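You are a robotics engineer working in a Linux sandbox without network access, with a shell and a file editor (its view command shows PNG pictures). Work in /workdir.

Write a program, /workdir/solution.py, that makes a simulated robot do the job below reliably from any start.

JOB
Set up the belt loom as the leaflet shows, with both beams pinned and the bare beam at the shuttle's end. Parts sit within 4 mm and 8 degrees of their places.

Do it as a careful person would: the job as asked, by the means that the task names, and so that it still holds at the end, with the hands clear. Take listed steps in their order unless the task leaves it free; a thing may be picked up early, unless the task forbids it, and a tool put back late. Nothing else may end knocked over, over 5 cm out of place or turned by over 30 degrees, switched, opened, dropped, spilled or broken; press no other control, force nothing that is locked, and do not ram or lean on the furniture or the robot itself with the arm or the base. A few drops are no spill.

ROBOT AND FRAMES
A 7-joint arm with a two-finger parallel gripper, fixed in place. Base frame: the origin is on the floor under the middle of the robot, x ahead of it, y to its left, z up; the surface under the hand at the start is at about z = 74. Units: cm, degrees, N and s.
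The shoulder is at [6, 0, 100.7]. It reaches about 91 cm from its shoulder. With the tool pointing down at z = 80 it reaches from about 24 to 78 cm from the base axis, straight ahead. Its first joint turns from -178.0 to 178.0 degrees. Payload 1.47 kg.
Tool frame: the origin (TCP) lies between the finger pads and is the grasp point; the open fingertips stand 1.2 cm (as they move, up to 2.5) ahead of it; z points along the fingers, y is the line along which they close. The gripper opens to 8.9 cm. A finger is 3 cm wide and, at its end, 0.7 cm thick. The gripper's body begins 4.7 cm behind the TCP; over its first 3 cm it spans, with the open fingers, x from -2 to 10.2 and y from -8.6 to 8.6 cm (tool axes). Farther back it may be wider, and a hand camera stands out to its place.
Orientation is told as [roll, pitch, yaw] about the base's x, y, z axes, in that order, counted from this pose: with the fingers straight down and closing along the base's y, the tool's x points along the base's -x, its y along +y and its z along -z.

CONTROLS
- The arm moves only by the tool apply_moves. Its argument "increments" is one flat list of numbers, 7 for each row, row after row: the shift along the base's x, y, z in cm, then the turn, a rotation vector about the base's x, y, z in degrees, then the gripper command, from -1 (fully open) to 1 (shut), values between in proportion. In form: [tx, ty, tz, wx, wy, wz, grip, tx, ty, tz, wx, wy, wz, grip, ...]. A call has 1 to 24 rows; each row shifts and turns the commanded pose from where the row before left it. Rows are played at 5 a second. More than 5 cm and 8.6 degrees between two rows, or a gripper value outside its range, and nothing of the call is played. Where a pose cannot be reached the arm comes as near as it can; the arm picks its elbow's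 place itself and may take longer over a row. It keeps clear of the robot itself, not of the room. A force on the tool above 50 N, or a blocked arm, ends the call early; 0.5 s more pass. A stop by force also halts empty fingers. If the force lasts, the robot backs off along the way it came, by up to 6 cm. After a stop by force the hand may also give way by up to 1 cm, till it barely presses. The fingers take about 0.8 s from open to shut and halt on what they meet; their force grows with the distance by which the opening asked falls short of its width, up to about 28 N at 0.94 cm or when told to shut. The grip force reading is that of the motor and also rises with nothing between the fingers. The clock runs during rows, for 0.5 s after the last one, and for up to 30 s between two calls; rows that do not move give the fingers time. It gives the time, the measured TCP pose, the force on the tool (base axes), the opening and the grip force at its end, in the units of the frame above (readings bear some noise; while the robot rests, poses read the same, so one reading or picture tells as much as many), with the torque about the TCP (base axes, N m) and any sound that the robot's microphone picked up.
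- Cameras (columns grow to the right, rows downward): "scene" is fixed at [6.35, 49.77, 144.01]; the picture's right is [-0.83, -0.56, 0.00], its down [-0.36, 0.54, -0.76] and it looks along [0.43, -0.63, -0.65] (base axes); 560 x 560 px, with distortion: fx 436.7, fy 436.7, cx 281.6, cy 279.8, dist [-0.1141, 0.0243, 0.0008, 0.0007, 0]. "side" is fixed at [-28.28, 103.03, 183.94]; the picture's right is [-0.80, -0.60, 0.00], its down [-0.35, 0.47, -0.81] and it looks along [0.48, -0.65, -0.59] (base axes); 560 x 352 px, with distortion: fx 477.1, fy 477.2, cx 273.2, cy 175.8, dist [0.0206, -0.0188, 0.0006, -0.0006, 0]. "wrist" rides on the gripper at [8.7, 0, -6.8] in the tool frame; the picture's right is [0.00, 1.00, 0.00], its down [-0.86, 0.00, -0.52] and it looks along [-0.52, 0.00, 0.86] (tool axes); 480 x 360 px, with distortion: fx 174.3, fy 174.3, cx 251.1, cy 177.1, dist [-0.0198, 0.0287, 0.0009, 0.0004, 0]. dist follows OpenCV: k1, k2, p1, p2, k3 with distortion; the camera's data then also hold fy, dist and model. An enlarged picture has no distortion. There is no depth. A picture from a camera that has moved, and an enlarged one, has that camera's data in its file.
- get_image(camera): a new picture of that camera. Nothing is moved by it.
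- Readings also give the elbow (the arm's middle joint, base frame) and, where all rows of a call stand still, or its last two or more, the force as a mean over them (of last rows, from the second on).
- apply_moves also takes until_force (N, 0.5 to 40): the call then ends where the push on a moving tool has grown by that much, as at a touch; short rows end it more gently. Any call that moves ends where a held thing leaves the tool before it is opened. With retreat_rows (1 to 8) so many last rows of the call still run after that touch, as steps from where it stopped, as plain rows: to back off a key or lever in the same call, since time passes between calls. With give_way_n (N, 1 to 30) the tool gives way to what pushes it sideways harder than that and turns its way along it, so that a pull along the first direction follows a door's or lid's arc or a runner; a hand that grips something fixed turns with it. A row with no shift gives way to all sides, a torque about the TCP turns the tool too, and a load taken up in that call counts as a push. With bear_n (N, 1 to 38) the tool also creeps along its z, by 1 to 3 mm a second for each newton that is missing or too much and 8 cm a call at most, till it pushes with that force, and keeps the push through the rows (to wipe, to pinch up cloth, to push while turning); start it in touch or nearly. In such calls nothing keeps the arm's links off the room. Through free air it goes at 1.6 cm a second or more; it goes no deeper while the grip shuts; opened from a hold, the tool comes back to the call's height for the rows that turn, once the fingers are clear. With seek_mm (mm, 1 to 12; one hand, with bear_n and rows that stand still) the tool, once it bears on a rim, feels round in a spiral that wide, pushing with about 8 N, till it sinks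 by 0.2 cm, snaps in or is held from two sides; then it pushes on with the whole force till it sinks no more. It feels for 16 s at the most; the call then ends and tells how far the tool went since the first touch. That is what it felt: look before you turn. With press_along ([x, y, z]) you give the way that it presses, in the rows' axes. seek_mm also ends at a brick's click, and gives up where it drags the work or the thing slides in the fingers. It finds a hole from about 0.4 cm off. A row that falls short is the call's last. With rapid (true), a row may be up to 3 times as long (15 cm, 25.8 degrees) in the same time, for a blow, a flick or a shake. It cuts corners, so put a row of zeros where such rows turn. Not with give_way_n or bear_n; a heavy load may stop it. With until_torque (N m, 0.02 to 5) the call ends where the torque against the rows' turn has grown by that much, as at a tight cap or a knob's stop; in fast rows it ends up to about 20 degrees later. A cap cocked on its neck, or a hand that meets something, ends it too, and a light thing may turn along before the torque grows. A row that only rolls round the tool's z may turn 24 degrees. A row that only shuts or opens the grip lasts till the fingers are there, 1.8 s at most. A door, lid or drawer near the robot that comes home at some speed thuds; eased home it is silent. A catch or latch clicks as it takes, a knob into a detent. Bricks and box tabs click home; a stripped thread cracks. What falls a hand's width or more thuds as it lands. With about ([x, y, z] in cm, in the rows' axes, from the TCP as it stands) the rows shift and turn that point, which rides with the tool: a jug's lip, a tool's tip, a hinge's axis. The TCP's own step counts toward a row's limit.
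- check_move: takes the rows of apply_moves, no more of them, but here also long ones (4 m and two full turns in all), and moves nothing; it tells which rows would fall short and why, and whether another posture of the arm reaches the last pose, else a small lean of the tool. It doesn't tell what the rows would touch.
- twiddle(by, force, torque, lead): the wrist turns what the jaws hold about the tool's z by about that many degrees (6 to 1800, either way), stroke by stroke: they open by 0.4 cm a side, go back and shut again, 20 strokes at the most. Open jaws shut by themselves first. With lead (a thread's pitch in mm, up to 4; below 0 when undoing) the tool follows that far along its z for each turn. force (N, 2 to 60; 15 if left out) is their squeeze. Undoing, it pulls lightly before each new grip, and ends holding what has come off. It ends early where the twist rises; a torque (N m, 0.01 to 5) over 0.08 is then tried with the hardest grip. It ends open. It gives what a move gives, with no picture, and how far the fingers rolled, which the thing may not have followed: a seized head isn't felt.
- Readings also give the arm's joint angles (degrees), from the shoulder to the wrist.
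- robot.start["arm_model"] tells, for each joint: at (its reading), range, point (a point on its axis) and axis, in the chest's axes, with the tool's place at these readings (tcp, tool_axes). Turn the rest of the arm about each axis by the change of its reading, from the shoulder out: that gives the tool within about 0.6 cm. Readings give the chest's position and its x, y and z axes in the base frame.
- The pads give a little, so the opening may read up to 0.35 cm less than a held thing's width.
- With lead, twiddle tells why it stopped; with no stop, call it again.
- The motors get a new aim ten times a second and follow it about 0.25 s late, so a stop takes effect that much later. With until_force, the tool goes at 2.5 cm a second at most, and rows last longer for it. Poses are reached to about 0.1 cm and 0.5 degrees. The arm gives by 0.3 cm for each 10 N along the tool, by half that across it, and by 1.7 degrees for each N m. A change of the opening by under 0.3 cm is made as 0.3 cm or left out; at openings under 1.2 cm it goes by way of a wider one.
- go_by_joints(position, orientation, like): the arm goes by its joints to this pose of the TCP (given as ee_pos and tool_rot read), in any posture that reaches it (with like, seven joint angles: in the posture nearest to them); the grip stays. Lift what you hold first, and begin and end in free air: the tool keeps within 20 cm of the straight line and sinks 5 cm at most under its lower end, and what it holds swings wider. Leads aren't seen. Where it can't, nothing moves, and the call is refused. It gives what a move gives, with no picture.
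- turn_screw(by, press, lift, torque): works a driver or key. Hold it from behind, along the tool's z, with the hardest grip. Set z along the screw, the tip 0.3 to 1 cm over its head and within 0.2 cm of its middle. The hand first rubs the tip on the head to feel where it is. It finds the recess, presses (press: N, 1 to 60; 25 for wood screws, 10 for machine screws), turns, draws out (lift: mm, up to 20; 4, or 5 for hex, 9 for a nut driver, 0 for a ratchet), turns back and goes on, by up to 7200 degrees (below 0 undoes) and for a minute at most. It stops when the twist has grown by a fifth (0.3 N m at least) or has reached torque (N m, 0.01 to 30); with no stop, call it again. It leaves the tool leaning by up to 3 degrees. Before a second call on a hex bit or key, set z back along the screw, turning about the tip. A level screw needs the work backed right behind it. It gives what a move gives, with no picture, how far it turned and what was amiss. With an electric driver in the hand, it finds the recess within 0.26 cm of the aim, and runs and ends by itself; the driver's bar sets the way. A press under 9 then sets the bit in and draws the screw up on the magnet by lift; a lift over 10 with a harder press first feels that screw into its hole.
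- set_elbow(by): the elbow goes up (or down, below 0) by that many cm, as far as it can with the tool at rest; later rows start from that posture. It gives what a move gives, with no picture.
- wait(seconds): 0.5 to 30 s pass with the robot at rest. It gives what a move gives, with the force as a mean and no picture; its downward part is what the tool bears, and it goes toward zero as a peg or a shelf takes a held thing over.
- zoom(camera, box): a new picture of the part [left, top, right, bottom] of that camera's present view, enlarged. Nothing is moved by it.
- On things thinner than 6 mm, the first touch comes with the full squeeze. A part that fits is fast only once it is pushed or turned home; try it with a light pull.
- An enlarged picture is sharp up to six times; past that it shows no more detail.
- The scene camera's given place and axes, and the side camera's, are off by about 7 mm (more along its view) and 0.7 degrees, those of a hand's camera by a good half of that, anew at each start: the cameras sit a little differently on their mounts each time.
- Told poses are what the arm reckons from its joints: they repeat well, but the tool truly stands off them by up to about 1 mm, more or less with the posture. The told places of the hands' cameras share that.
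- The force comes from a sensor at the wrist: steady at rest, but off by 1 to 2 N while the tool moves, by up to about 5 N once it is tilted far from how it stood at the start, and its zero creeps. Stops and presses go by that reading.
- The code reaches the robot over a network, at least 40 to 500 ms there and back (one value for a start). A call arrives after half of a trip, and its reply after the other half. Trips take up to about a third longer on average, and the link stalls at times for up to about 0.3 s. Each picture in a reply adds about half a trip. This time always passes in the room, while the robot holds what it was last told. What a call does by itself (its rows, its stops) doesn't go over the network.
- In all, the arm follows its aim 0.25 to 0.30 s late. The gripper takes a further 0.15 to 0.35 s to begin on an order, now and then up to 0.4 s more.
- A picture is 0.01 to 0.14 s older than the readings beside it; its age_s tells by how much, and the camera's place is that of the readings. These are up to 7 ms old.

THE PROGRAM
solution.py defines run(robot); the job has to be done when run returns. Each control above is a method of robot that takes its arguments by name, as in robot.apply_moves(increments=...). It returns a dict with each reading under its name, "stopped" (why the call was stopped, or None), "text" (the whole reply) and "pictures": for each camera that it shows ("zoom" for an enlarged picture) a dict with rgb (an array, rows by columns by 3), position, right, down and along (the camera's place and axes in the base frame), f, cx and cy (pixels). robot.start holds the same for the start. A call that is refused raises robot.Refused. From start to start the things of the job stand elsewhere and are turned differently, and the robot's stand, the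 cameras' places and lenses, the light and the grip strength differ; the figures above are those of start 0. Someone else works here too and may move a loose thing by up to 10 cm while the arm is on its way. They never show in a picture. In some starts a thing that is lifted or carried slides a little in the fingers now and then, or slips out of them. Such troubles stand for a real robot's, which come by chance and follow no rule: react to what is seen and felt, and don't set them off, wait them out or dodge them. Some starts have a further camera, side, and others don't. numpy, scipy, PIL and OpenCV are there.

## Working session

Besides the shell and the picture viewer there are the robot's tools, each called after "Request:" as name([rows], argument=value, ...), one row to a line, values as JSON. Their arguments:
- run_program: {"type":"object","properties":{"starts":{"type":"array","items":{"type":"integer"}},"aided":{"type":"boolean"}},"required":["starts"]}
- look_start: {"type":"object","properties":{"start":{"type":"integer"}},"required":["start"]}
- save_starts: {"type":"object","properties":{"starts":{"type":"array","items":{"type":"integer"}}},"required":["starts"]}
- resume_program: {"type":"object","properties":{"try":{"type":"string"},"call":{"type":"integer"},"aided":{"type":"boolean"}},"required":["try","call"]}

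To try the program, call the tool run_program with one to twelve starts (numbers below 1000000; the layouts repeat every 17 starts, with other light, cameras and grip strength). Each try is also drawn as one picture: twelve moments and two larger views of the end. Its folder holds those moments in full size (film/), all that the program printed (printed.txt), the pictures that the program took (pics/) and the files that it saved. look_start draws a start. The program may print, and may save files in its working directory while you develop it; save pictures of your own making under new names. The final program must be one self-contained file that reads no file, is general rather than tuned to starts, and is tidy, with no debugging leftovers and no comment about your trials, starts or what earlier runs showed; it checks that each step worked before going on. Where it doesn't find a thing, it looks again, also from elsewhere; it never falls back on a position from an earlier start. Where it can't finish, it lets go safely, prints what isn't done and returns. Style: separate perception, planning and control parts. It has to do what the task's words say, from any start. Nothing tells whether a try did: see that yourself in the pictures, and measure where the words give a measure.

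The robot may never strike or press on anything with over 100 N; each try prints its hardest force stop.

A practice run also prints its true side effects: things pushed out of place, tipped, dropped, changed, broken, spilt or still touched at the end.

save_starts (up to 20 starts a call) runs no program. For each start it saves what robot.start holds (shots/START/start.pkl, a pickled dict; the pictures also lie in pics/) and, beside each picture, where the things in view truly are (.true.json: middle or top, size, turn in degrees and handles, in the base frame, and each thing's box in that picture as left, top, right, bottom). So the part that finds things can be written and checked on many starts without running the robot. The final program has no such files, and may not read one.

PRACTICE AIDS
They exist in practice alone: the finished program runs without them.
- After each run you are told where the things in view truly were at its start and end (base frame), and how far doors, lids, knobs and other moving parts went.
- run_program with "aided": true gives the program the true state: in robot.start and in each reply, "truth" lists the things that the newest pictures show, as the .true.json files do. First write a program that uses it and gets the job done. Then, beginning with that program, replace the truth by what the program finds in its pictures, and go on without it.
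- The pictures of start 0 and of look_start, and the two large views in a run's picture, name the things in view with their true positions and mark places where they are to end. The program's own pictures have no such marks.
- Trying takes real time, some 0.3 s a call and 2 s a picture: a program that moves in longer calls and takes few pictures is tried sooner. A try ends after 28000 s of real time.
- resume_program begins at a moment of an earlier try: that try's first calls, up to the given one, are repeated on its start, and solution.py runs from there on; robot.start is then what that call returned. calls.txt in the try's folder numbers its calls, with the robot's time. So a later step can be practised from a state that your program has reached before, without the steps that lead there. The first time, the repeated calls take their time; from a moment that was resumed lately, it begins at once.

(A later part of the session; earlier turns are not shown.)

```bash
cd /workdir && sed -n 400,760p src/20_perception.py
```

```text
def berth_poses(kind, stands):
    """The poses of all places that the stands have for a kind, whichever way round they are."""
    return [stand.pose @ way @ berth.pose for stand in stands for way in stand.kind.lookalikes
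            for berth in RACKED + LOOM if berth.stand is stand.kind and berth.kind is kind]


def table_top(views):
    """Points all over the table's top, and those of them at which its paint shows."""
    ground = Volume.CORNER + Volume.CELL * np.argwhere(np.ones((*Volume.CELLS[:2], 1))) + 0.25 * UP
    painted = (sum(view.materials_at(ground) & PAINT > 0 for view in views) >= 2).reshape(Volume.CELLS[:2])
    patches, _ = ndimage.label(ndimage.binary_opening(painted, iterations=2))
    top = np.uint8((patches > 0) & (np.bincount(patches.ravel())[patches] > 1000))
    if top.any():
        top = cv2.erode(cv2.fillConvexPoly(top, cv2.convexHull(cv2.findNonZero(top)), 1), None, iterations=2)
    return ground[top.ravel() > 0], ground[cv2.erode(painted & top, None).ravel() > 0]


class Volume:
    """The space over some ground through which no view sees the table's paint."""

    CELL = 0.5
    CORNER = np.array([0.0, -90.0, TABLE_TOP - 0.25])
    CELLS = (240, 360, 72)
    STRIDES = np.array([CELLS[1] * CELLS[2], CELLS[2], 1])

    def __init__(self, views, ground, height, known=()):
        layers = []
        for level in np.arange(self.CELL / 2, height, self.CELL):
            points = ground + level * UP
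            for view in views:
                points = points[view.materials_at(points) & PAINT == 0]
            layers.append(points)
        self.points = np.vstack(layers)
        self.seen = np.column_stack([view.materials_at(self.points) for view in views])
        for body in known:
            self.explain(body)

    def explain(self, body):
        """Take away what the body accounts for."""
        left = length(self.points - body.centre) > body.shape.radius + 1
        left[~left] = body.gap(self.points[~left]) > 0.1
        self.points, self.seen = self.points[left], self.seen[left]

    def shares(self, materials):
        """For each point, the share of the views that see one of the materials there."""
        looks = np.count_nonzero(self.seen, axis=1)
        return np.count_nonzero(self.seen & materials, axis=1) / np.maximum(looks, 3)

    def index(self, offsets):
        return np.round(offsets / self.CELL).astype(int) @ self.STRIDES

    def evidence(self, kind):
        """A function that rates a pose of this kind, when shifted sideways by each of some spots."""
        cells = np.zeros(np.prod(self.CELLS), np.float32)
        cells.put(self.index(self.points - self.CORNER), self.shares(kind.palette) ** 2, mode='clip')

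        def rate(pose, spots=np.zeros((1, 3)), thinning=1):
            inside, outside = (
                cells.take(self.index(spots)[:, None] + self.index(carry(pose, points[::thinning]) - self.CORNER),
                           mode='clip').mean(axis=1) for points in probes(kind.shape))
            return inside - outside

        return rate

    def guesses(self, kind, stands):
        """Scores and poses at which a thing of this kind could rest, best first."""
        rate = self.evidence(kind)
        found = [(1.35 * rate(pose)[0], pose) for pose in berth_poses(kind, stands)]
        for rest in kind.rests:
            core = kind.shape.solids[-1 if rest[2, 2] < -0.5 else 0]
            likely = self.points[self.shares(core.material) > 0.3]
            surfaces = np.full(len(likely), TABLE_TOP)
            for stand in stands:
                surfaces[stand.underlies(likely)] = stand.centre[2] + stand.shape.corners[:, 2].max()
            for surface in np.unique(surfaces):
                lying = raised(rest, kind.resting(rest, surface))
                anchor = carry(lying, core.centre)
                spots = likely[(surfaces == surface) & (abs(likely[:, 2] - anchor[2]) <= self.CELL / 2)] * (1 - UP)
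                for yaw in range(0, 360, 6):
                    found += self.peaks(rate, yawed(yaw) @ frame(anchor * (UP - 1)) @ lying, spots)
        return sorted(found, key=lambda guess: -guess[0])

    def leaning_guesses(self, kind):
        """The same for a part that has come to rest at any angle, against something else."""
        rate, core = self.evidence(kind), kind.shape.solids[0]
        merit = self.shares(core.material) + 2 * self.shares(kind.palette)
        spots = self.points[np.argsort(-merit)[:min(3000, np.sum(merit > 1.4))]] - self.CORNER * UP
        found = []
        for turn in Rotation.random(1500, random_state=0).as_rotvec(degrees=True):
            found += self.peaks(rate, frame(self.CORNER * UP, turn) @ frame(-core.centre), spots)
        return sorted(found, key=lambda guess: -guess[0])

    @staticmethod
    def peaks(rate, pose, spots):
        spots = spots[np.argsort(-rate(pose, spots, 8))[:60]]
        scores = rate(pose, spots)
        while len(scores) and scores.max() > 0.1:
            spot = spots[scores.argmax()]
            yield scores.max(), frame(spot) @ pose
            scores[length(spots - spot) < 2.5] = 0


# The support at which a fit is worth a closer look, may be believed, or is beyond doubt.
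FAINT, CREDIBLE, SURE = 0.25, 0.36, 0.57
RESTING = (0.3, 0.3, 0.06, 0.5, 0.5, 7.0)
LEANING = (0.3, 0.3, 0.3, 7.0, 7.0, 7.0)


def best_fit(kind, poses, views, screens, spread=RESTING):
    """Fit a thing of this kind from each of the poses; give the one that the views bear out best."""
    def merit(body):
        holes = hole_support(body, views, screens) if kind in BEAMS else 0
        return body.support * (1 + 0.15 * holes) + 0.03 * body.pose[2, 2]

    bodies = [Body(kind, pose) for pose in poses]
    for body in bodies:
        for _ in range(2 if spread is LEANING else 1):
            Fit(views, {body: spread}, screens).search(1.2).refine(0.5, 0.25, 0.12, 0.06)
        if kind is ROD:
            body.pose = unrolled(body.pose)
        body.support = support(body, views, screens)
        note('guess', kind.name, body.pose, body.support)  # DEV
    return max(bodies, key=merit)


def find(kind, count, guesses, views, known, spread=RESTING):
    """Bodies of this kind at the likeliest spots, best first; the search ends when so many are sure."""
    found = []
    solid = [body for body in known if body.kind in PARTS and kind is not PIN]
    while guesses and len(found) < count + 3 and sum(body.support > SURE for body in found) < count:
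        top_score, top_pose = guesses[0]
        if Body(kind, top_pose).clashes(solid, 0.3):
            guesses = guesses[1:]
            continue
        near = [length(pose[:2, 3] - top_pose[:2, 3]) < 0.6 * kind.shape.radius for _, pose in guesses]
        rivals = []
        for score, pose in itertools.compress(guesses, near):
            if len(rivals) == 8 or (rivals and score < 0.6 * top_score):
                break
            if all(kind.mismatch(pose, other)[1] > 20 or abs(pose[2, 3] - other[2, 3]) > 0.5
                   for other in rivals):
                rivals.append(pose)
        body = best_fit(kind, rivals, views, known, spread)
        if spread is LEANING:
            body = best_fit(kind, body.pose @ kind.lookalikes, views, known, spread)
        note('spot', kind.name, top_score, len(rivals), body.pose, body.support)  # DEV
        body.support *= not body.clashes(solid)
        found.append(body)
        guesses = list(itertools.compress(guesses, np.logical_not(near)))
        if body.support > 0.4:
            guesses = [guess for guess in guesses if not Body(kind, guess[1]).clashes([body])]
    return sorted(found, key=lambda body: -body.support)


def spread_about(pivot, body, spread):
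    """The ways in which a body may be off, given along and about the axes of another pose."""
    axes = pivot[:3, :3]
    swing = np.radians(np.cross(axes.T, body.centre - pivot[:3, 3])).T
    return np.block([[axes, swing], [np.zeros((3, 3)), axes]]) * spread


def levelled(body):
    """The body's pose, set flat on the table."""
    yaw = np.degrees(np.arctan2(body.pose[1, 0], body.pose[0, 0]))
    return frame((*body.centre[:2], body.kind.resting(np.eye(4))), (0, 0, yaw))


def fit_held(part, view, hand):
    """Fit a part between the fingers, where it may have slid. Tells whether it was made out."""
    pads = hand.pose @ frame((0, 0, 1.5))

    def fitted(pose, slide):
        body = Body(part.kind, pose)
        spread = spread_about(pads, body, (slide, 0.1, slide, 0.7, 10 * slide, 0.7))
        Fit([view], {body: spread}).refine(0.25, 0.15, 0.08, 0.04, 0.04)
        body.support = edge_support(body, [view], [])
        return body

    unmoved = fitted(part.pose, 0.08)
    for slide, twists in ((1.0, np.linspace(-8, 8, 13)), (2.6, np.linspace(-50, 50, 55))):
        steps = np.arange(-slide, slide, 0.1)
        shifts = np.array(list(itertools.product(steps, [0], steps))) @ pads[:3, :3].T
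        turns = [pads @ frame(turn=(0, twist, 0)) @ inverse(pads) @ unmoved.pose for twist in twists]
        best = max((fitted(pose, 0.4) for pose in scan(part.shape, view, turns, shifts)),
                   key=lambda body: body.support, default=unmoved)
        note('held', difference(inverse(hand.pose) @ unmoved.pose, inverse(hand.pose) @ part.pose), unmoved.support, difference(inverse(hand.pose) @ best.pose, inverse(hand.pose) @ part.pose)[::2], best.support)  # DEV
        best = best if best.support > unmoved.support + 0.02 else unmoved
        if best.support > 0.6 and length(best.centre - part.centre) < 0.3:
            break
    if best.support > 0.52:
        part.pose = best.pose
    return best.support > 0.52


class Bench:
    """What is known of the things on the table."""

    def __init__(self):
        self.bodies, self.refuted = [], []
        self.table = self.paint = np.zeros((0, 3))

    def all(self, *kinds):
        return [body for body in self.bodies if body.kind in kinds]

    def besides(self, body):
        return [other for other in self.bodies if other is not body]

    def missing(self, held):
        """How many things of each kind are neither known on the table nor held."""
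        return Counter({kind: kind.count for kind in KINDS}) - Counter(
            body.kind for body in (*self.bodies, held) if body)

    @property
    def base(self):
        return self.all(BASE)[0]

    def seat(self, berth, like):
        """The pose of a part in a berth of the loom, turned most like a given pose."""
        return berth.kind.twin_nearest(self.base.pose @ berth.pose, like)

    def occupant(self, berth):
        """The part that sits properly in a berth of the loom."""
        for body in self.all(berth.kind) if self.all(BASE) else []:
            offset = difference(inverse(self.seat(berth, body.pose)) @ body.pose, np.eye(4))
            if np.all(abs(offset) < PLAY[body.kind]):
                return body
        return None

    def fitted(self):
        return [part for part in map(self.occupant, LOOM) if part]

    def open_berths(self):
        return [berth for berth in LOOM if not self.occupant(berth)]

    def calibrate(self, views):
        """Fit the camera's seat on its mount to the base. Tells whether the base was found."""
        camera = views[0].camera
        if not self.all(BASE):
            camera.balance(views)
        found = self.all(BASE) or find(BASE, 1, Volume(views, table_top(views)[0], 6).guesses(BASE, []), views, [])[:1]
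        for base in found:
            base.pose = levelled(base)
            Fit(views, {base: (1, 1, 0.01, 0.01, 0.01, 3), camera: (0.4, 0.4, 1, 0.4, 0.4, 0.4)},
                self.bodies).refine(2, 1.5, 1, 0.7, 0.5, 0.3, 0.2, 0.1, 0.05)
            base.support = support(base, views, self.bodies)
            note('calibrate', camera.pose, base.pose, base.support)  # DEV
        return any(base.support > 0.5 for base in found)

    def review(self, views):
        """Keep only the things that are still where they were."""
        loom = self.all(BASE) + self.fitted()
        if loom:
            self.refit_base(views)
        for body in self.bodies:
            if body not in loom:
                Fit(views, {body: RESTING}, self.bodies).refine(0.25, 0.12, 0.06)
        note('kept', [(body.kind.name[:5], support(body, views, self.bodies)) for body in self.bodies])  # DEV
        self.bodies = [body for body in self.bodies
                       if support(body, views, self.bodies) > (0.42 if body in loom else 0.52)]

    def trusts(self, body):
        """Whether a body seen from afar can do without a closer look."""
        berthed = any(length(pose[:3, 3] - body.centre) < 0.5 for pose in berth_poses(body.kind, self.all(*STANDS)))
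        refuted = any(other.kind is body.kind and length(other.centre - body.centre) < 1.5 for other in self.refuted)
        return not refuted and body.support > (CREDIBLE if body.kind not in PARTS else 0.45 if berthed else SURE)

    def survey(self, views, held):
        """Search for the things that are missing. Gives the parts that need a closer look, best first."""
        self.review(views)
        self.table, self.paint = table_top(views)
        low, leads = Volume(views, self.table[length(self.table[:, :2]) < 100], 15, self.bodies), []
        for kind, count in self.missing(held).items():
            volume = low
            if kind is LEAFLET:
                volume = Volume(views, np.unique([*self.table, *self.table + (15, 0, 0)], axis=0), 27, self.bodies)
            for body in find(kind, count, volume.guesses(kind, self.all(*STANDS)), views, self.bodies):
                note('found', kind.name, body.pose, body.support)  # DEV
                if kind in self.missing(held) and self.trusts(body):
                    self.bodies.append(body)
                    low.explain(body)
                elif kind in PARTS:
                    leads.append(body)
        for base in self.all(BASE):
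            base.pose = max(base.pose @ BASE.lookalikes, key=self.count_fitted)
        yield from sorted(leads, key=lambda body: -body.support)
        for body in self.bodies:
            low.explain(body)
        for kind, count in self.missing(held).items():
            if kind in PARTS:
                yield from find(kind, count, low.leaning_guesses(kind), views, self.bodies, LEANING)

    def examine(self, lead, views):
        """Search close views for a part in any pose near a lead, and add it if it is there."""
        kind = lead.kind
        ground = self.table[length((self.table - lead.centre)[:, :2]) < kind.shape.radius + 4]
        volume = Volume(views, ground, 15, self.bodies)
        found = [best_fit(kind, lead.pose @ kind.lookalikes, views, self.bodies, LEANING)]
        if edge_support(found[0], views, self.bodies) < 0.68:
            found += find(kind, 1, volume.guesses(kind, self.all(*STANDS)), views, self.bodies)
            found += find(kind, 1, volume.leaning_guesses(kind), views, self.bodies, LEANING)
        best = max(found, key=lambda body: body.support)
        note('examine', kind.name, lead.pose, lead.support, best.pose, best.support, edge_support(best, views, self.bodies))  # DEV
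        show('examine', views, [best, lead], self.bodies)  # DEV
        if best.support > CREDIBLE and edge_support(best, views, self.bodies) > 0.52:
            self.bodies.append(best)

    def count_fitted(self, base_pose):
        """How many parts are in their places with the base at that pose: they tell which way round it is."""
        self.base.pose = base_pose
        return len(self.fitted())

    def stranger_near(self, point, view):
        """Whether something now hides table that was bare, close to the point."""
        known = cv2.dilate(view.silhouette(self.bodies + view.screens), np.ones((19, 19)))
        things = (view.materials & (OAK | WALNUT | GREY | RED) > 0) & (known == 0)
        things = cv2.morphologyEx(np.uint8(things), cv2.MORPH_OPEN, np.ones((7, 7)))
        area = view.sample(things, self.paint[length((self.paint - point)[:, :2]) < 14]).sum() * Volume.CELL ** 2
        note('stranger', area)  # DEV
        return area > 4

    def inspect(self, part, poses, views, screens=(), spread=(0.2, 0.2, 0.06, 0.5, 0.5, 4.0)):
        """Fit a part afresh to close views, from each of the poses. Tells whether it is there."""
        screens = [*self.besides(part), *screens]
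        best = best_fit(part.kind, poses, views, screens, spread)
        edges = edge_support(best, views, screens)
        note('inspect', part.kind.name, best.pose, difference(best.pose, part.pose), best.support, edges)  # DEV
        show('inspect', views, [best], screens)  # DEV
        there = best.support > CREDIBLE and edges > 0.5
        if there:
            part.pose = best.pose
        return there

    def inspect_seated(self, part, berth, views, screens=()):
        """The same for a part that should be in a berth."""
        seat = self.seat(berth, part.pose)
        rolls = (*range(-27, 28, 9), -45, 45, -65, 65, -90, 90) if part.kind in BEAMS else (0,)
        spread = spread_about(seat, Body(part.kind, seat), np.minimum(np.divide(PLAY[part.kind], 3), 4))
        poses = [*(seat @ frame(turn=(0, roll, 0)) for roll in rolls), part.pose]
        return self.inspect(part, poses, views, screens, spread)

    def refit_base(self, views, screens=()):
        """Fit the base afresh, together with the parts in it. Tells whether it is there."""
        base, fitted = self.base, self.fitted()
        screens, before = [*self.bodies, *screens], base.pose
        fit = Fit(views, {base: (0.15, 0.15, 0.08, 0.04, 0.04, 0.2)}, screens,
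                  [part for part in fitted if part.kind in (SHUTTLE, *POSTS)])
        fit.priors = [levelled(base)]
        fit.search(0.5).refine(0.2, 0.1, 0.05, 0.05)
        for part in set(fitted) - set(fit.riders):
            part.pose = base.pose @ inverse(before) @ part.pose
        note('base', difference(base.pose, before), support(base, views, screens))  # DEV
        return support(base, views, screens) > 0.42
```

```bash
cd /workdir && cat src/30_planning.py
```

```text
# ======================================================================================
# Planning
# ======================================================================================

FINGERS_DOWN = frame(turn=(0, 180, 0))
HOVER = 7.0
CRUISE = TABLE_TOP + 16


def pointing(yaw, tilt=0.0, roll=0.0):
    """The tool's turn: fingers down, leant about the closing line, then across it, then yawed."""
    return yawed(yaw) @ frame(turn=(roll, 0, 0)) @ FINGERS_DOWN @ frame(turn=(0, tilt, 0))


def survey_poses(turn):
    """Tool poses from which the hand camera sees all of the table that the arm can reach.

    Each turn gives other ones.
    """
    swivel, back = (0, 18, -18)[turn % 3], (0, 7, 3)[turn % 3]
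    rows = ((90, -12, 35, (-43, -17, 18)), (180, 8, 32, (37, 0, -38)), (270, -12, 35, (-20, 15, 42)))
    return [frame((54 - back - y * y / 200, y, TABLE_TOP + height)) @ pointing(yaw + swivel, tilt)
            for yaw, tilt, height, ys in rows for y in ys]


class Linkage:
    """The arm's kinematics."""

    def __init__(self, start):
        model, chest = start['arm_model'], frame(start['chest position'])
        chest[:3, :3] = np.transpose(start['chest axes'])
        tool = frame(model['tcp'])
        tool[:3, :3] = np.transpose(model['tool_axes'])
        self.tool = chest @ tool
        self.readings, self.ranges = np.array(model['at']), np.array(model['range'])
        self.points = carry(chest, np.array(model['point']))
        self.axes = unit(np.array(model['axis']) @ chest[:3, :3].T)
        self.shoulder, elbow, wrist = self.points[[1, 3, 5]]
        self.span = length(elbow - self.shoulder) + length(wrist - elbow)

    def forward(self, joints):
        """The tool's pose, and the point and axis of each joint."""
        moved, points, axes = np.eye(4), [], []
        for point, axis, angle in zip(self.points, self.axes, joints - self.readings):
            points.append(carry(moved, point))
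            axes.append(moved[:3, :3] @ axis)
            turn = frame(turn=axis * angle)
            turn[:3, 3] = point - turn[:3, :3] @ point
            moved = moved @ turn
        return moved @ self.tool, np.array(points), np.array(axes)

    def posture(self, tool):
        """Joint angles that reach the pose comfortably with the elbow up, or None."""
        x, y, _ = tool[:3, 3] - 24 * tool[:3, 2] - self.shoulder
        azimuth, yaw = np.degrees([np.arctan2(y, x), np.arctan2(-tool[0, 1], tool[1, 1])])
        joints, used = np.array([azimuth, 10, 0, 105, 0, 85, 180 + azimuth - yaw]), [0, 1, 3, 4, 5, 6]
        for _ in range(14):
            pose, points, axes = self.forward(joints)
            error = difference(tool, pose)
            if length(error) < 0.05:
                joints[6] = (joints[6] + 180) % 360 - 180
                inside = np.all((joints > self.ranges[:, 0] + 7) & (joints < self.ranges[:, 1] - 7))
                bent = length(points[5] - self.shoulder) < self.span - 0.8 and joints[5] > 10
                return joints if inside and bent else None
            slopes = np.hstack([np.radians(np.cross(axes, pose[:3, 3] - points)), axes])[used].T
            step = np.linalg.solve(slopes.T @ slopes + 1e-4 * np.eye(6), slopes.T @ error)
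            joints[used] += step * min(1, 30 / abs(step).max())
        return None


class Terrain:
    """The height of everything on the table, widened by several margins.

    Parts count as a little higher than they are, so that the fingers never graze them.
    """

    CELL = 0.25
    CORNER = np.array([-20.0, -100.0])
    CELLS = np.array([560, 800])
    CROWDING = {1.75: 0.0, 1.0: 0.7, 0.5: 2.0, 0.25: 5.0, 0.0: LAST_RESORT}
    WIDE = 4.0

    def __init__(self, bodies):
        heights = np.full(self.CELLS, TABLE_TOP, np.float32)
        for body in bodies:
            points = carry(body.pose, body.shape.skin[0])
            np.maximum.at(heights, self.cells(points), np.float32(points[:, 2] + 0.35 * (body.kind in PARTS)))
        heights = cv2.morphologyEx(heights, cv2.MORPH_CLOSE, np.ones((3, 3)))
        self.maps = {}
        for margin in (*self.CROWDING, self.WIDE):
            size = 2 * round(margin / self.CELL) + 1
            self.maps[margin] = cv2.dilate(heights, cv2.getStructuringElement(cv2.MORPH_ELLIPSE, (size, size)))

    def cells(self, points):
        cells = ((points[:, :2] - self.CORNER) / self.CELL).astype(int)
        return tuple(np.clip(cells, 0, self.CELLS - 1).T)

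    def headroom(self, points, margin):
        return (points[:, 2] - self.maps[margin][self.cells(points)]).min()

    def crowding(self, points):
        """The cost of coming straight down to these points."""
        return next((cost for margin, cost in self.CROWDING.items() if self.headroom(points, margin) > -0.05),
                    np.inf)

    def room(self, points):
        """How far each point is from the nearest thing."""
        bare = self.maps[self.CELL] <= TABLE_TOP
        return self.CELL * ndimage.distance_transform_edt(bare)[self.cells(points)]


@lru_cache(maxsize=None)
def hand_points(opening):
    solids = fingers(opening).shape.solids
    return np.vstack([PALM, *(solid.skin(0.35 if solid.centre[2] > -1 else 0.8) for solid in solids)])


# A way to hold a part: the tool's pose in the part's frame as it takes it and as it holds it,
# and the width between the pads. Grips of one style differ only in how the hand is turned.
Grip = namedtuple('Grip', 'cost style taking pose width')
# One pick and place; slack is how much wider than the part the fingers open at either end.
Plan = namedtuple('Plan', 'cost part grip goal berth pick_slack place_slack')
NO_PLAN = Plan(np.inf, *[None] * 6)


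@lru_cache(maxsize=None)
def grips(kind):
    handling, found = HANDLING[kind], []
    tilts = np.union1d(handling.tilts, np.negative(handling.tilts))
    for hold in handling.holds:
        for place, depth, (spin, roll), tilt in itertools.product(hold.places, handling.depths, hold.turns, tilts):
            cost = hold.cost + hold.places.index(place) + 1.5 * handling.depths.index(depth) + 2 * bool(roll)
            pose = frame((0, *place)) @ pointing(spin, tilt, roll) @ frame((0, 0, depth - FINGERTIP))
            grip = Grip(cost, (kind, hold.width, place, depth), pose, pose, hold.width)
            found += [grip, *(grip._replace(cost=cost + LAST_RESORT, taking=frame(turn=skew) @ pose)
                              for skew in handling.skews)]
    return found


def alike(kind, pose):
    return pose @ kind.twins[::max(1, len(kind.twins) // 24)]


def release_height(berth):
    """A pin is let go just short of its seat, as pressing on the beam's end would tip the beam."""
    return 0.3 if berth and berth.kind is PIN else 0.0


def lean_cost(tool):
    lean = np.degrees(np.arccos(np.clip(-tool[..., 2, 2], -1, 1)))
    return np.where(lean < 62, (lean / 18) ** 2, np.inf)


class Planner:
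    """Chooses grips, places to set things down, and routes."""

    SLACKS = {2.0: 0.0, 1.3: 0.5, 0.8: 1.5, 3.6: 1.0}
    REGRIP = 16

    def __init__(self, linkage, bench):
        self.linkage, self.bench = linkage, bench
        self.failed_styles = Counter()

    def terrain(self, without=None):
        return Terrain(self.bench.besides(without))

    def strain(self, tool, terrain):
        """The cost of working at a pose, for the arm."""
        if length((carry(tool, PALM) - self.linkage.shoulder)[:, :2]).min() < 10:
            return np.inf
        low = self.linkage.posture(tool)
        high = None if low is None else self.linkage.posture(raised(tool, HOVER + 2))
        if high is None:
            return np.inf
        points = self.linkage.forward(low)[1]
        if terrain.headroom(np.linspace(points[3], points[5], 8), Terrain.WIDE) < 7:
            return np.inf
        spare = self.linkage.span - length(self.linkage.forward(high)[1][5] - self.linkage.shoulder)
        return max(0, 3 - spare) + max(0, abs(low[6]) - 150) / 20 + max(0, 28 - low[5]) / 8

    def approach(self, tool, width, part, terrain):
        """The cost of opening or shutting the hand round a part, and the slack to open it by.

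        The open hand comes and goes vertically, so none of it may lie under the part.
        """
        def hand(opening):
            return carry(tool, hand_points(round(opening, 1)))

        shut = terrain.crowding(hand(width))
        choices = [(cost + max(shut, terrain.crowding(hand(width + slack))), slack)
                   for slack, cost in self.SLACKS.items() if shut < np.inf]
        for cost, slack in sorted(choices):
            if cost < np.inf and not part.hides(hand(width + slack - 0.5), part.centre + 1000 * UP).any():
                return cost + self.strain(tool, terrain), slack
        return np.inf, None

    def transfer(self, part, start, goal, berth, terrain, limit):
        """The cheapest way to take a part from one pose to another, if it is under the limit."""
        ends, choices = alike(part.kind, goal), [grip for grip in grips(part.kind) if grip.cost < limit]
        if not choices:
            return NO_PLAN
        costs = np.array([grip.cost + 0.8 * self.failed_styles[grip.style] ** 2 for grip in choices])
        picks = start @ np.array([grip.taking for grip in choices])
        places = raised(ends, release_height(berth)) @ np.array([[grip.pose] for grip in choices])
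        bounds = (costs + lean_cost(picks))[:, None] + lean_cost(places)
        known = {}

        def approach(tool, width, pose):
            key = (width, *np.round(tool[:3], 2).ravel())
            if key not in known:
                known[key] = self.approach(tool, width, Body(part.kind, pose), terrain)
            return known[key]

        best = NO_PLAN
        for row, column in zip(*np.unravel_index(np.argsort(bounds, axis=None), bounds.shape)):
            grip, bound = choices[row], bounds[row, column]
            if bound >= limit:
                break
            picking, pick_slack = approach(picks[row], grip.width, start)
            if bound + picking < limit:
                placing, place_slack = approach(places[row, column], grip.width, goal)
                if bound + picking + placing < limit:
                    limit = bound + picking + placing
                    best = Plan(limit, part, grip, ends[column], berth, pick_slack, place_slack)
        return best

    def free_spots(self, terrain, count=2):
        """Bare places on the table that are handy for the arm."""
        spots = self.bench.table[::7]
        outline = cv2.convexHull(np.float32(spots[:, :2]))
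        inset = [cv2.pointPolygonTest(outline, spot[:2], True) for spot in spots]
        reach = length((spots - self.linkage.shoulder)[:, :2])
        merit = np.minimum(np.minimum(terrain.room(spots), inset), 13) - 0.25 * abs(reach - 46)
        for _ in range(count):
            spot = spots[merit.argmax()]
            yield spot
            merit[length(spots - spot) < 15] = -np.inf

    def layovers(self, kind, rests, terrain):
        """Poses in which a part can be set down on the bare table, each without a berth."""
        for spot, rest, yaw in itertools.product(self.free_spots(terrain), rests, range(0, 360, 45)):
            pose = frame((*spot[:2], kind.resting(rest)), (0, 0, yaw)) @ rest
            if terrain.crowding(carry(pose, kind.shape.skin[0])) == 0:
                yield pose, None

    def stopovers(self, berth, terrain):
        """Where a part can be gripped anew on its way to a berth; a beam also in its own slots."""
        yield from self.layovers(berth.kind, berth.kind.rests, terrain)
        for roll in (-30, 30, -45, 45, -60, 60, -90, 90) if berth.kind in BEAMS else ():
            rolled = berth._replace(pose=berth.pose @ frame(turn=(0, roll, 0)))
            yield self.bench.base.pose @ rolled.pose, rolled

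    def fitting(self, parts, berths, limit):
        """The best move that brings one of the parts to one of the berths, or on its way there."""
        best = NO_PLAN
        tasks = [(part, self.bench.base.pose @ berth.pose, berth, terrain)
                 for part, terrain in zip(parts, map(self.terrain, parts)) for berth in berths]
        for part, seat, berth, terrain in tasks:
            plan = self.transfer(part, part.pose, seat, berth, terrain, min(limit, best.cost))
            best = plan if plan.cost < best.cost else best
        limit = min(limit, best.cost - self.REGRIP)
        for part, seat, berth, terrain in tasks:
            for pose, stop in self.stopovers(berth, terrain) if limit > 0 else ():
                first = self.transfer(part, part.pose, pose, stop, terrain, limit)
                if first is not NO_PLAN:
                    second = self.transfer(part, pose, seat, berth, terrain, limit - first.cost)
                    if second is not NO_PLAN:
                        best, limit = first, first.cost + second.cost
        return best

    def clearing(self, parts, limit):
        """The best move that takes the first of the parts that can be got at to a bare place."""
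        best = NO_PLAN
        for part in parts:
            terrain = self.terrain(part)
            for rest in part.kind.rests:
                for pose, _ in self.layovers(part.kind, [rest], self.terrain()):
                    plan = self.transfer(part, part.pose, pose, None, terrain, min(limit, best.cost))
                    best = plan if plan.cost < best.cost else best
                if best is not NO_PLAN:
                    return best
        return best

    def due_berths(self):
        """The open berths of the leaflet's earliest step that is not done."""
        berths = self.bench.open_berths()
        return [berth for berth in berths if berth.kind is berths[0].kind]

    def next_move(self):
        """Fit a part that is due; but first take off what lies loose on the loom or is in the way."""
        berths, fitted = self.due_berths(), self.bench.fitted()
        loose = [part for part in self.bench.all(*PARTS) if part not in fitted]
        strays = [part for part in loose if self.bench.base.underlies(part.corners).any()]
        due = [part for part in strays or loose if part.kind is berths[0].kind]
        places = np.array([part.centre for part in due + strays]
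                          + [(self.bench.base.pose @ berth.pose)[:3, 3] for berth in berths])
        gaps = {part: part.gap(places).min() for part in loose if part not in due}
        neighbours = sorted((part for part in gaps if gaps[part] < 8), key=gaps.get)
        for limit in (LAST_RESORT, np.inf) if due or strays else ():
            plan = self.fitting(due, berths, limit)
            if plan is NO_PLAN:
                plan = self.clearing(dict.fromkeys(strays + neighbours + due), limit)
            if plan is not NO_PLAN:
                return plan
        return NO_PLAN

    def onward(self, part, grip):
        """Where best to take a part that is already held: to a berth, else to a bare place."""
        terrain = self.terrain()
        berths = [(self.bench.seat(berth, part.pose), berth) for berth in self.due_berths()
                  if berth.kind is part.kind]
        for goals in (berths, self.layovers(part.kind, part.kind.rests, terrain)):
            best = NO_PLAN
            for goal, berth in goals:
                for end in alike(part.kind, goal):
                    tool = raised(end @ grip.pose, release_height(berth))
                    if lean_cost(tool) < best.cost:
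                        cost, slack = self.approach(tool, grip.width, Body(part.kind, end), terrain)
                        if cost + lean_cost(tool) < best.cost:
                            best = Plan(cost + lean_cost(tool), part, grip, end, berth, None, slack)
            if best is not NO_PLAN:
                break
        return best

    def blind_goal(self):
        """A tool pose with the fingertips just over bare table, for a part that is held anyhow."""
        terrain = self.terrain()
        poses = [raised(frame(spot), FINGERTIP + 0.3) @ pointing(yaw)
                 for spot in self.free_spots(terrain) for yaw in range(0, 360, 90)]
        return min(poses, key=lambda pose: terrain.crowding(carry(pose, PALM)) + self.strain(pose, terrain))

    def aloft(self, tool, load, height, inward):
        """The pose lifted until all of the load is above a height, and drawn in towards mid reach."""
        pose = raised(tool, max(0, height - carry(tool, load)[:, 2].min()))
        radial = (tool[:3, 3] - self.linkage.shoulder) * (1 - UP)
        pose[:3, 3] -= unit(radial) * np.clip(length(radial) - 42, -inward, inward)
        return pose

    def route(self, start, end, load):
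        """Two poses above the start and the end, between which the arm can swing by its joints."""
        terrain = self.terrain()
        for extra, inward in ((0, 0), (0, 4), (0, 9), (6, 9), (6, 16), (14, 16), (14, 30)):
            poses = [self.aloft(tool, load, CRUISE + extra, inward) for tool in (start, end)]
            postures = [self.linkage.posture(pose) for pose in poses]
            if any(posture is None for posture in postures):
                continue
            path = (self.linkage.forward(joints)[0] for joints in np.linspace(*postures, 25))
            if all(terrain.headroom(carry(pose, load), Terrain.WIDE) > 2 for pose in path):
                return poses
        return poses

    def viewpoints(self, target, load):
        """Tool poses from which the hand camera sees a point closely from three sides."""
        terrain = self.terrain()
        x, y, _ = target - self.linkage.shoulder
        azimuth = np.degrees(np.arctan2(y, x))
        for side, tilt in ((270, -15), (180, 15), (90, -15)):
            ideal = frame(target) @ pointing(azimuth + side, tilt) @ frame((2, 0, -19))
            for inward in range(0, 30, 4):
                pose = self.aloft(ideal, load, CRUISE, inward)
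                if terrain.headroom(carry(pose, load), Terrain.WIDE) > 2 and self.strain(pose, terrain) < np.inf:
                    yield pose
                    break
```

```bash
cd /workdir && cat src/40_control.py
```

```text
# ======================================================================================
# Control
# ======================================================================================

class Setback(Exception):
    """A step did not go as planned."""


class Arm:
    """Moves the tool and the fingers, and takes pictures with the hand camera."""

    FULL_OPENING = 8.88

    def __init__(self, robot):
        self.robot, self.reading = robot, robot.start
        self.linkage = Linkage(robot.start)
        self.grip = -1.0
        self.camera = Camera(robot.start['pictures']['wrist'], self.tool)

    @property
    def tool(self):
        turn = Rotation.from_euler('xyz', self.reading['tool_rot'], degrees=True)
        return frame(self.reading['ee_pos'], turn.as_rotvec(degrees=True)) @ FINGERS_DOWN

    @property
    def width(self):
        return round(self.reading['width'], 1)

    @property
    def hand(self):
        return Body(fingers(self.width), self.tool)

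    def play(self, steps, **options):
        """Play rows of steps. Tells whether all of them ran."""
        for first in range(0, len(steps), 24):
            rows = [float(value) for step in steps[first:first + 24] for value in (*step, self.grip)]
            self.reading = self.robot.apply_moves(increments=rows, **options)
            if self.reading['stopped']:
                note('stopped', self.reading['stopped'][8:60], self.reading['force'], self.tool)  # DEV
                return False
        return True

    def move(self, pose, pace=3.0, **options):
        """Go straight to a pose, at so many centimetres a row."""
        step = difference(pose, self.tool)
        count = int(max(length(step[:3]) / pace, length(step[3:]) / 7)) + 1
        return self.play([step / count] * count, **options)

    def settle(self, pose, tolerance=0.03):
        """Go to a pose, correcting for the friction in the joints until the tool stands over it."""
        for _ in range(8):
            self.move(pose, 0.5)
            if length(difference(pose, self.tool)[:2]) < tolerance:
                break
        note('settle', _, difference(self.tool, pose))  # DEV

    def bear_down(self, **options):
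        self.play(np.zeros((2, 6)), bear_n=7, press_along=[0, 0, -1], **options)

    def swing(self, pose, splits=3):
        """Go to a pose by the joints. Tells whether the tool got there.

        A way that is refused is halved. Its smallest pieces are gone straight, as the arm then
        steers its elbow round the robot's own body.
        """
        start, end = self.linkage.posture(self.tool), self.linkage.posture(pose)
        if end is None:
            raise Setback('a pose is out of reach')
        turn = Rotation.from_matrix((pose @ FINGERS_DOWN.T)[:3, :3]).as_euler('xyz', degrees=True)
        try:
            self.reading = self.robot.go_by_joints(position=pose[:3, 3].tolist(), orientation=turn.tolist(),
                                                   like=end.tolist())
        except self.robot.Refused:
            note('detour', splits)  # DEV
            if not splits or start is None:
                return self.move(pose, 1.5)
            halfway = self.linkage.forward((start + end) / 2)[0]
            return self.swing(halfway, splits - 1) and self.swing(pose, splits - 1)
        if self.reading['stopped']: note('swing stopped', self.reading['stopped'])  # DEV
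        return not self.reading['stopped']

    def open_to(self, width):
        self.grip = float(np.clip(1 - 2 * width / self.FULL_OPENING, -1, 1))
        self.play([np.zeros(6)])

    def look(self, points=None):
        """A view of the points, or else of all that lies in front of the fingers."""
        if points is None:
            points = carry(self.tool, np.array([[16, -26, 26], [16, 26, 26], [-22, 0, 26]]))
        reply = self.robot.zoom(camera='wrist', box=self.camera.box_round(points, self.tool))
        return View(self.camera, reply['pictures']['zoom'], [self.hand])


class Job:
    """Builds the loom part by part, checking each step and looking round afresh after a setback."""

    PATIENCE = 12
    SHIFTS = ((0, 0), (-0.08, 0), (0.08, 0), (-0.2, 0), (0.2, 0), (0, 0.1), (0, -0.1))

    def __init__(self, robot):
        self.arm, self.bench = Arm(robot), Bench()
        self.planner = Planner(self.arm.linkage, self.bench)
        self.troubles = (Setback, robot.Refused)
        self.surveys = self.fumbles = 0
        self.calibrated = self.just_surveyed = False
        self.held = self.grip = None

    # Getting about

    def carried(self):
        """The held part, at its present pose."""
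        self.held.pose = self.arm.tool @ inverse(self.grip.pose)
        return self.held

    def load(self):
        """Points on the hand and on what it holds, in the tool's frame."""
        points = hand_points(self.arm.width)
        if self.held:
            points = np.vstack([points, carry(inverse(self.grip.pose), self.held.shape.skin[0])])
        return points

    def check_hold(self):
        if self.held and self.arm.width < self.grip.width - 0.6:
            name, self.held = self.held.kind.name, None
            raise Setback(f'the {name} slipped out of the fingers')

    def insist(self, arrived):
        self.check_hold()
        if not arrived:
            raise Setback('the arm was stopped on its way')

    def cross(self, pose):
        """Go up, and across above everything to a place over the pose."""
        lifted, over = self.planner.route(self.arm.tool, pose, self.load())
        if apart(lifted, self.arm.tool) > 0.5:
            self.insist(self.arm.move(lifted))
        self.insist(self.arm.swing(over))

    def rise(self):
        self.arm.move(raised(self.arm.tool, np.clip(CRUISE + 5 - self.arm.tool[2, 3], 0, HOVER)), 1.5)

    # Looking

    def look_at(self, *bodies):
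        return self.arm.look(np.vstack([body.corners for body in bodies]))

    def views_from(self, poses, points=None):
        if not self.held:
            self.arm.open_to(self.arm.FULL_OPENING)
        views = []
        for pose in poses:
            self.cross(pose)
            if apart(pose, self.arm.tool) > 1:
                self.insist(self.arm.move(pose))
            views.append(self.arm.look(points))
            if self.held:
                views[-1].ignore(Body(self.held.kind, self.carried().pose))
        return views

    def loom_views(self):
        base = self.bench.base
        return self.views_from(self.planner.viewpoints(base.centre + 3 * UP, self.load()),
                               np.vstack([base.corners, base.corners + 6 * UP]))

    def examine(self, lead):
        around = lead.centre + (lead.shape.radius + 3) * np.vstack([np.eye(3), -np.eye(3)])
        views = self.views_from(self.planner.viewpoints(lead.centre, self.load()), around)
        if views:
            self.bench.examine(lead, views)

    def survey(self):
        """Look over the whole table, and again from elsewhere while a part is missing."""
        for _ in range(3):
            views = self.views_from(survey_poses(self.surveys))
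            self.surveys += 1
            if not self.calibrated and self.bench.calibrate(views):
                self.calibrated = self.bench.calibrate(self.loom_views() + views)
            for lead in self.bench.survey(views, self.held) if self.calibrated else ():
                if lead.support > FAINT and lead.kind in self.bench.missing(self.held):
                    self.examine(lead)
            show('survey', views, self.bench.bodies, [])  # DEV
            if not set(self.bench.missing(self.held)) & {BASE, *PARTS}:
                break
        if not self.bench.all(BASE):
            raise Setback('the base was not found')
        self.just_surveyed = True

    def approach(self, pose, height):
        """Go to a height over the pose, if a look from above shows nothing new round it."""
        self.cross(raised(pose, height))
        surveyed, self.just_surveyed = self.just_surveyed, False
        if not surveyed:
            spot = pose[:3, 3] * (1 - UP) + TABLE_TOP * UP
            view = self.arm.look(spot + np.c_[circle(14), np.zeros(24)])
            if self.held:
                view.ignore(self.carried())
            if self.bench.stranger_near(spot, view):
                show('stranger', [view], self.bench.bodies, [])  # DEV
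                raise Setback('something on the table has been moved')
        self.insist(self.arm.move(raised(pose, height), 2.0))

    # Picking

    def close_in(self, plan):
        """Come down over the part, looking on the way. Gives the pose to grip it at, if the plan holds."""
        part, grip = plan.part, plan.grip
        planned = part.pose @ grip.taking
        tips = carry(planned, hand_points(self.arm.width))[:, 2].min()
        above = min(part.corners[:, 2].max() + 0.8 - tips, HOVER - 1)
        for height, options in ((above, {'pace': 1.5}), (0.5, {'pace': 0.5, 'until_force': 5})):
            if not self.bench.inspect(part, part.pose @ part.kind.lookalikes, [self.look_at(part)]):
                self.bench.bodies.remove(part)
                self.bench.refuted.append(part)
                raise Setback(f'the {part.kind.name} is not where it was seen')
            part.pose = part.kind.twin_nearest(part.pose, planned @ inverse(grip.taking))
            tool = part.pose @ grip.taking
            if apart(tool, planned) > 1.2 or part in self.bench.fitted():
                return None
            self.insist(self.arm.move(raised(tool, height), **options))
        return tool

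    def pick(self, plan):
        """Take up the plan's part. Tells whether it did; if not, the part lies otherwise than it seemed."""
        part, grip = plan.part, plan.grip
        self.arm.open_to(grip.width + plan.pick_slack)
        self.approach(part.pose @ grip.taking, HOVER)
        self.planner.failed_styles[grip.style] += 1
        tool = self.close_in(plan)
        if tool is None:
            self.rise()
            return False
        self.arm.settle(raised(tool, 0.5), 0.08)
        if not self.arm.move(tool, 0.15, until_force=4):
            self.arm.move(raised(self.arm.tool, 0.08))
        note('at pick', difference(self.arm.tool, tool)[:3], self.arm.reading['force'])  # DEV
        self.arm.open_to(0)
        note('shut', self.arm.reading['width'], self.arm.reading['force'])  # DEV
        if abs(self.arm.width - grip.width) > 0.4:
            self.arm.open_to(max(self.arm.width, grip.width) + plan.pick_slack)
            self.bench.bodies.remove(part)
            raise Setback(f'the fingers did not get the {part.kind.name}')
        self.bench.bodies.remove(part)
        miss = (inverse(tool) @ self.arm.tool)[:3, 3]
        self.held, self.grip = part, grip._replace(pose=grip.pose @ frame(miss * (1, 0, 1)))
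        self.fumbles = 0
        self.planner.failed_styles.clear()
        self.insist(self.arm.move(raised(self.arm.tool, 3.5), 0.7))
        return True

    # Placing

    def beam_under(self, pin_seat):
        return min(((self.bench.occupant(berth), berth) for berth in LOOM if berth.kind in BEAMS),
                   key=lambda pair: length(self.bench.seat(pair[1], pin_seat)[:3, 3] - pin_seat[:3, 3]))

    def sight(self, plan):
        """Fit the loom and the held part in the same views.

        Gives two poses of the tool: the one over which the part enters, and the one that seats it.
        """
        part, goal = self.carried(), plan.goal
        views = [self.arm.look(np.vstack([part.corners + UP, part.corners - 2 * UP]))]
        if not fit_held(part, views[0], self.arm.hand):
            show('sight', views, self.bench.bodies + [part], [])  # DEV
            raise Setback(f'the {part.kind.name} cannot be made out between the fingers')
        self.grip = self.grip._replace(pose=inverse(part.pose) @ self.arm.tool)
        offset = np.zeros(3)
        if plan.berth:
            views.append(self.look_at(self.bench.base))
            if not self.bench.refit_base(views, [part]):
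                raise Setback('the base is no longer where it was')
            goal = self.bench.seat(plan.berth, goal)
        if plan.berth and part.kind is PIN:
            beam, berth = self.beam_under(goal)
            if not beam or not self.bench.inspect_seated(beam, berth, views, [part]):
                raise Setback('a beam is out of its slots')
            offset = min((carry(beam.pose, np.array([0, y, 1.2])) - goal[:3, 3] for y in (-7.8, 7.8)), key=length)
        show('sight', views, self.bench.bodies + [part], [])  # DEV
        note('sight', difference(part.pose, goal), offset)  # DEV
        return frame(offset * (1 - UP)) @ goal @ self.grip.pose, goal @ self.grip.pose

    def beam_tipped(self, plan):
        """Whether the pin has pushed the beam's end down instead of entering its hole."""
        beam, berth = self.beam_under(plan.goal)
        return not self.bench.inspect_seated(beam, berth, [self.look_at(beam)], [self.carried()])

    def lower(self, plan, entering, seated):
        """Lower the held part into its berth by feel. Tells whether it went in."""
        arm, kind, release = self.arm, self.held.kind, release_height(plan.berth)
        entry = HANDLING[kind].entry
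        home = seated[2, 3] + release + PLAY[kind][2]
        arm.settle(raised(entering, entry + 0.25))
        going = arm.move(raised(entering, entry - 0.35), 0.12, until_force=8)
        note('entered', going, difference(arm.tool, entering)[:3], arm.reading['force'])  # DEV
        if going and kind is PIN:
            going = not self.beam_tipped(plan) and arm.move(raised(seated, entry - 1.5), 0.2, until_force=8)
        if going:
            arm.move(raised(seated, release or -0.15), 0.25, until_force=6)
        self.check_hold()
        for options in ({}, {'seek_mm': 3}):
            if kind in POSTS and home < arm.tool[2, 3] < home + entry:
                arm.bear_down(**options)
                note('seek' if options else 'bear', difference(arm.tool, seated)[:3])  # DEV
                self.check_hold()
        note('lowered', difference(arm.tool, seated)[:3], arm.reading['force'])  # DEV
        return arm.tool[2, 3] < home

    def insert(self, plan, entering):
        """Try until the part goes in: each miss is followed by a try where the chamfer pushed it to."""
        for shift in self.SHIFTS:
            offset = self.arm.tool[:3, :2] @ shift * (1 - UP)
            for _ in range(2):
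                self.insist(self.arm.move(raised(entering, HANDLING[self.held.kind].entry + 0.8), 0.7))
                entering, seated = self.sight(plan)
                if self.lower(plan, frame(offset) @ entering, frame(offset) @ seated):
                    return
                offset = np.clip(difference(self.arm.tool, entering)[:3], -0.3, 0.3) * (1 - UP)
        raise Setback(f'the {self.held.kind.name} does not go in')

    def let_go(self, slack):
        self.bench.bodies.append(self.carried())
        self.held = None
        self.arm.open_to(self.grip.width + slack)
        self.arm.move(raised(self.arm.tool, HOVER), 1.5)

    def set_aside(self):
        """Put the held part down by feel alone, on bare table if that can be reached."""
        goal = self.planner.blind_goal()
        with contextlib.suppress(*self.troubles):
            self.cross(raised(goal, 2 * self.held.shape.radius))
        if self.held:
            self.arm.move(raised(self.arm.tool, goal[2, 3] - self.arm.tool[2, 3]), 0.5, until_force=4)
            self.let_go(3.0)

    def check(self, plan):
        part = plan.part
        views = [self.look_at(part)]
        if plan.berth:
            views.append(self.look_at(self.bench.base))
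            seen = self.bench.refit_base(views) and self.bench.inspect_seated(part, plan.berth, views)
        else:
            seen = self.bench.inspect(part, [plan.goal, part.pose], views)
        note('check', inverse(self.bench.base.pose) @ part.pose)  # DEV
        if not seen:
            self.bench.bodies.remove(part)
            raise Setback(f'the {part.kind.name} is not where it was put')

    def place(self, plan):
        """Put the held part in its place, unless it has slid so far that a new plan is needed."""
        planned = plan.goal @ self.grip.pose
        self.approach(planned, 3.5 + (HANDLING[self.held.kind].entry if plan.berth else 0))
        entering, seated = self.sight(plan)
        if apart(seated, planned) > 0.6:
            return
        if plan.berth:
            self.insert(plan, entering)
        else:
            self.insist(self.arm.move(raised(seated, 0.6), 0.5, until_force=6))
            self.arm.move(raised(seated, -0.3), 0.12, until_force=3)
        self.let_go(plan.place_slack)
        self.check(plan)

    # The whole job

    def step(self):
        plan = self.planner.onward(self.carried(), self.grip) if self.held else self.planner.next_move()
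        if plan is NO_PLAN:
            raise Setback(f'no way was found to fit the {self.planner.due_berths()[0].kind.name}')
        note('==== plan', plan.part.kind.name, plan.cost, plan.part.pose @ plan.grip.pose, plan.goal @ plan.grip.pose, plan.pick_slack, plan.place_slack, bool(plan.berth))  # DEV
        if self.held or self.pick(plan):
            self.place(plan)

    def confirm(self):
        """Look at the finished loom from three sides. Tells whether every part is in its place."""
        views = self.loom_views()
        if not self.bench.refit_base(views):
            raise Setback('the base is no longer where it was')
        for berth in LOOM:
            part = self.bench.occupant(berth)
            if part and not self.bench.inspect_seated(part, berth, views):
                self.bench.bodies.remove(part)
                raise Setback(f'a {part.kind.name} is out of its place')
            note('final', berth.kind.name, part and difference(inverse(self.bench.seat(berth, part.pose)) @ part.pose, np.eye(4)))  # DEV
        return not self.bench.open_berths()

    def take_stock(self):
        """Get clear and look round. A part that would not go in twice is put down, to be taken anew."""
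        self.rise()
        self.fumbles += 1
        if self.held and self.fumbles > 2:
            self.set_aside()
        self.survey()

    def work(self):
        """Build the loom. Gives None when it is done, or else the last setback."""
        unsure, best, tries, last = True, 0, 0, 'no headway was made'
        while tries < self.PATIENCE:
            try:
                if unsure:
                    self.take_stock()
                    unsure = False
                if self.held or self.bench.open_berths():
                    self.step()
                elif self.confirm():
                    return None
            except self.troubles as trouble:
                note('SETBACK', trouble)  # DEV
                unsure, last = True, trouble
            done = len(self.bench.fitted())
            best, tries = max(best, done), 0 if done > best else tries + 1
        return last

    def give_up(self, reason):
        """Put down what is held, get clear and tell what is not done."""
        undone = Counter(berth.kind.name for berth in self.bench.open_berths())
        with contextlib.suppress(*self.troubles):
            self.rise()
            if self.held:
                self.set_aside()
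        print(f'The loom is not finished, as {reason}. Not seen in place:',
              ', '.join(f'{count} x {name}' for name, count in undone.items()) or 'the last check failed')


def run(robot):
    job = Job(robot)
    reason = job.work()
    if reason:
        job.give_up(reason)
```

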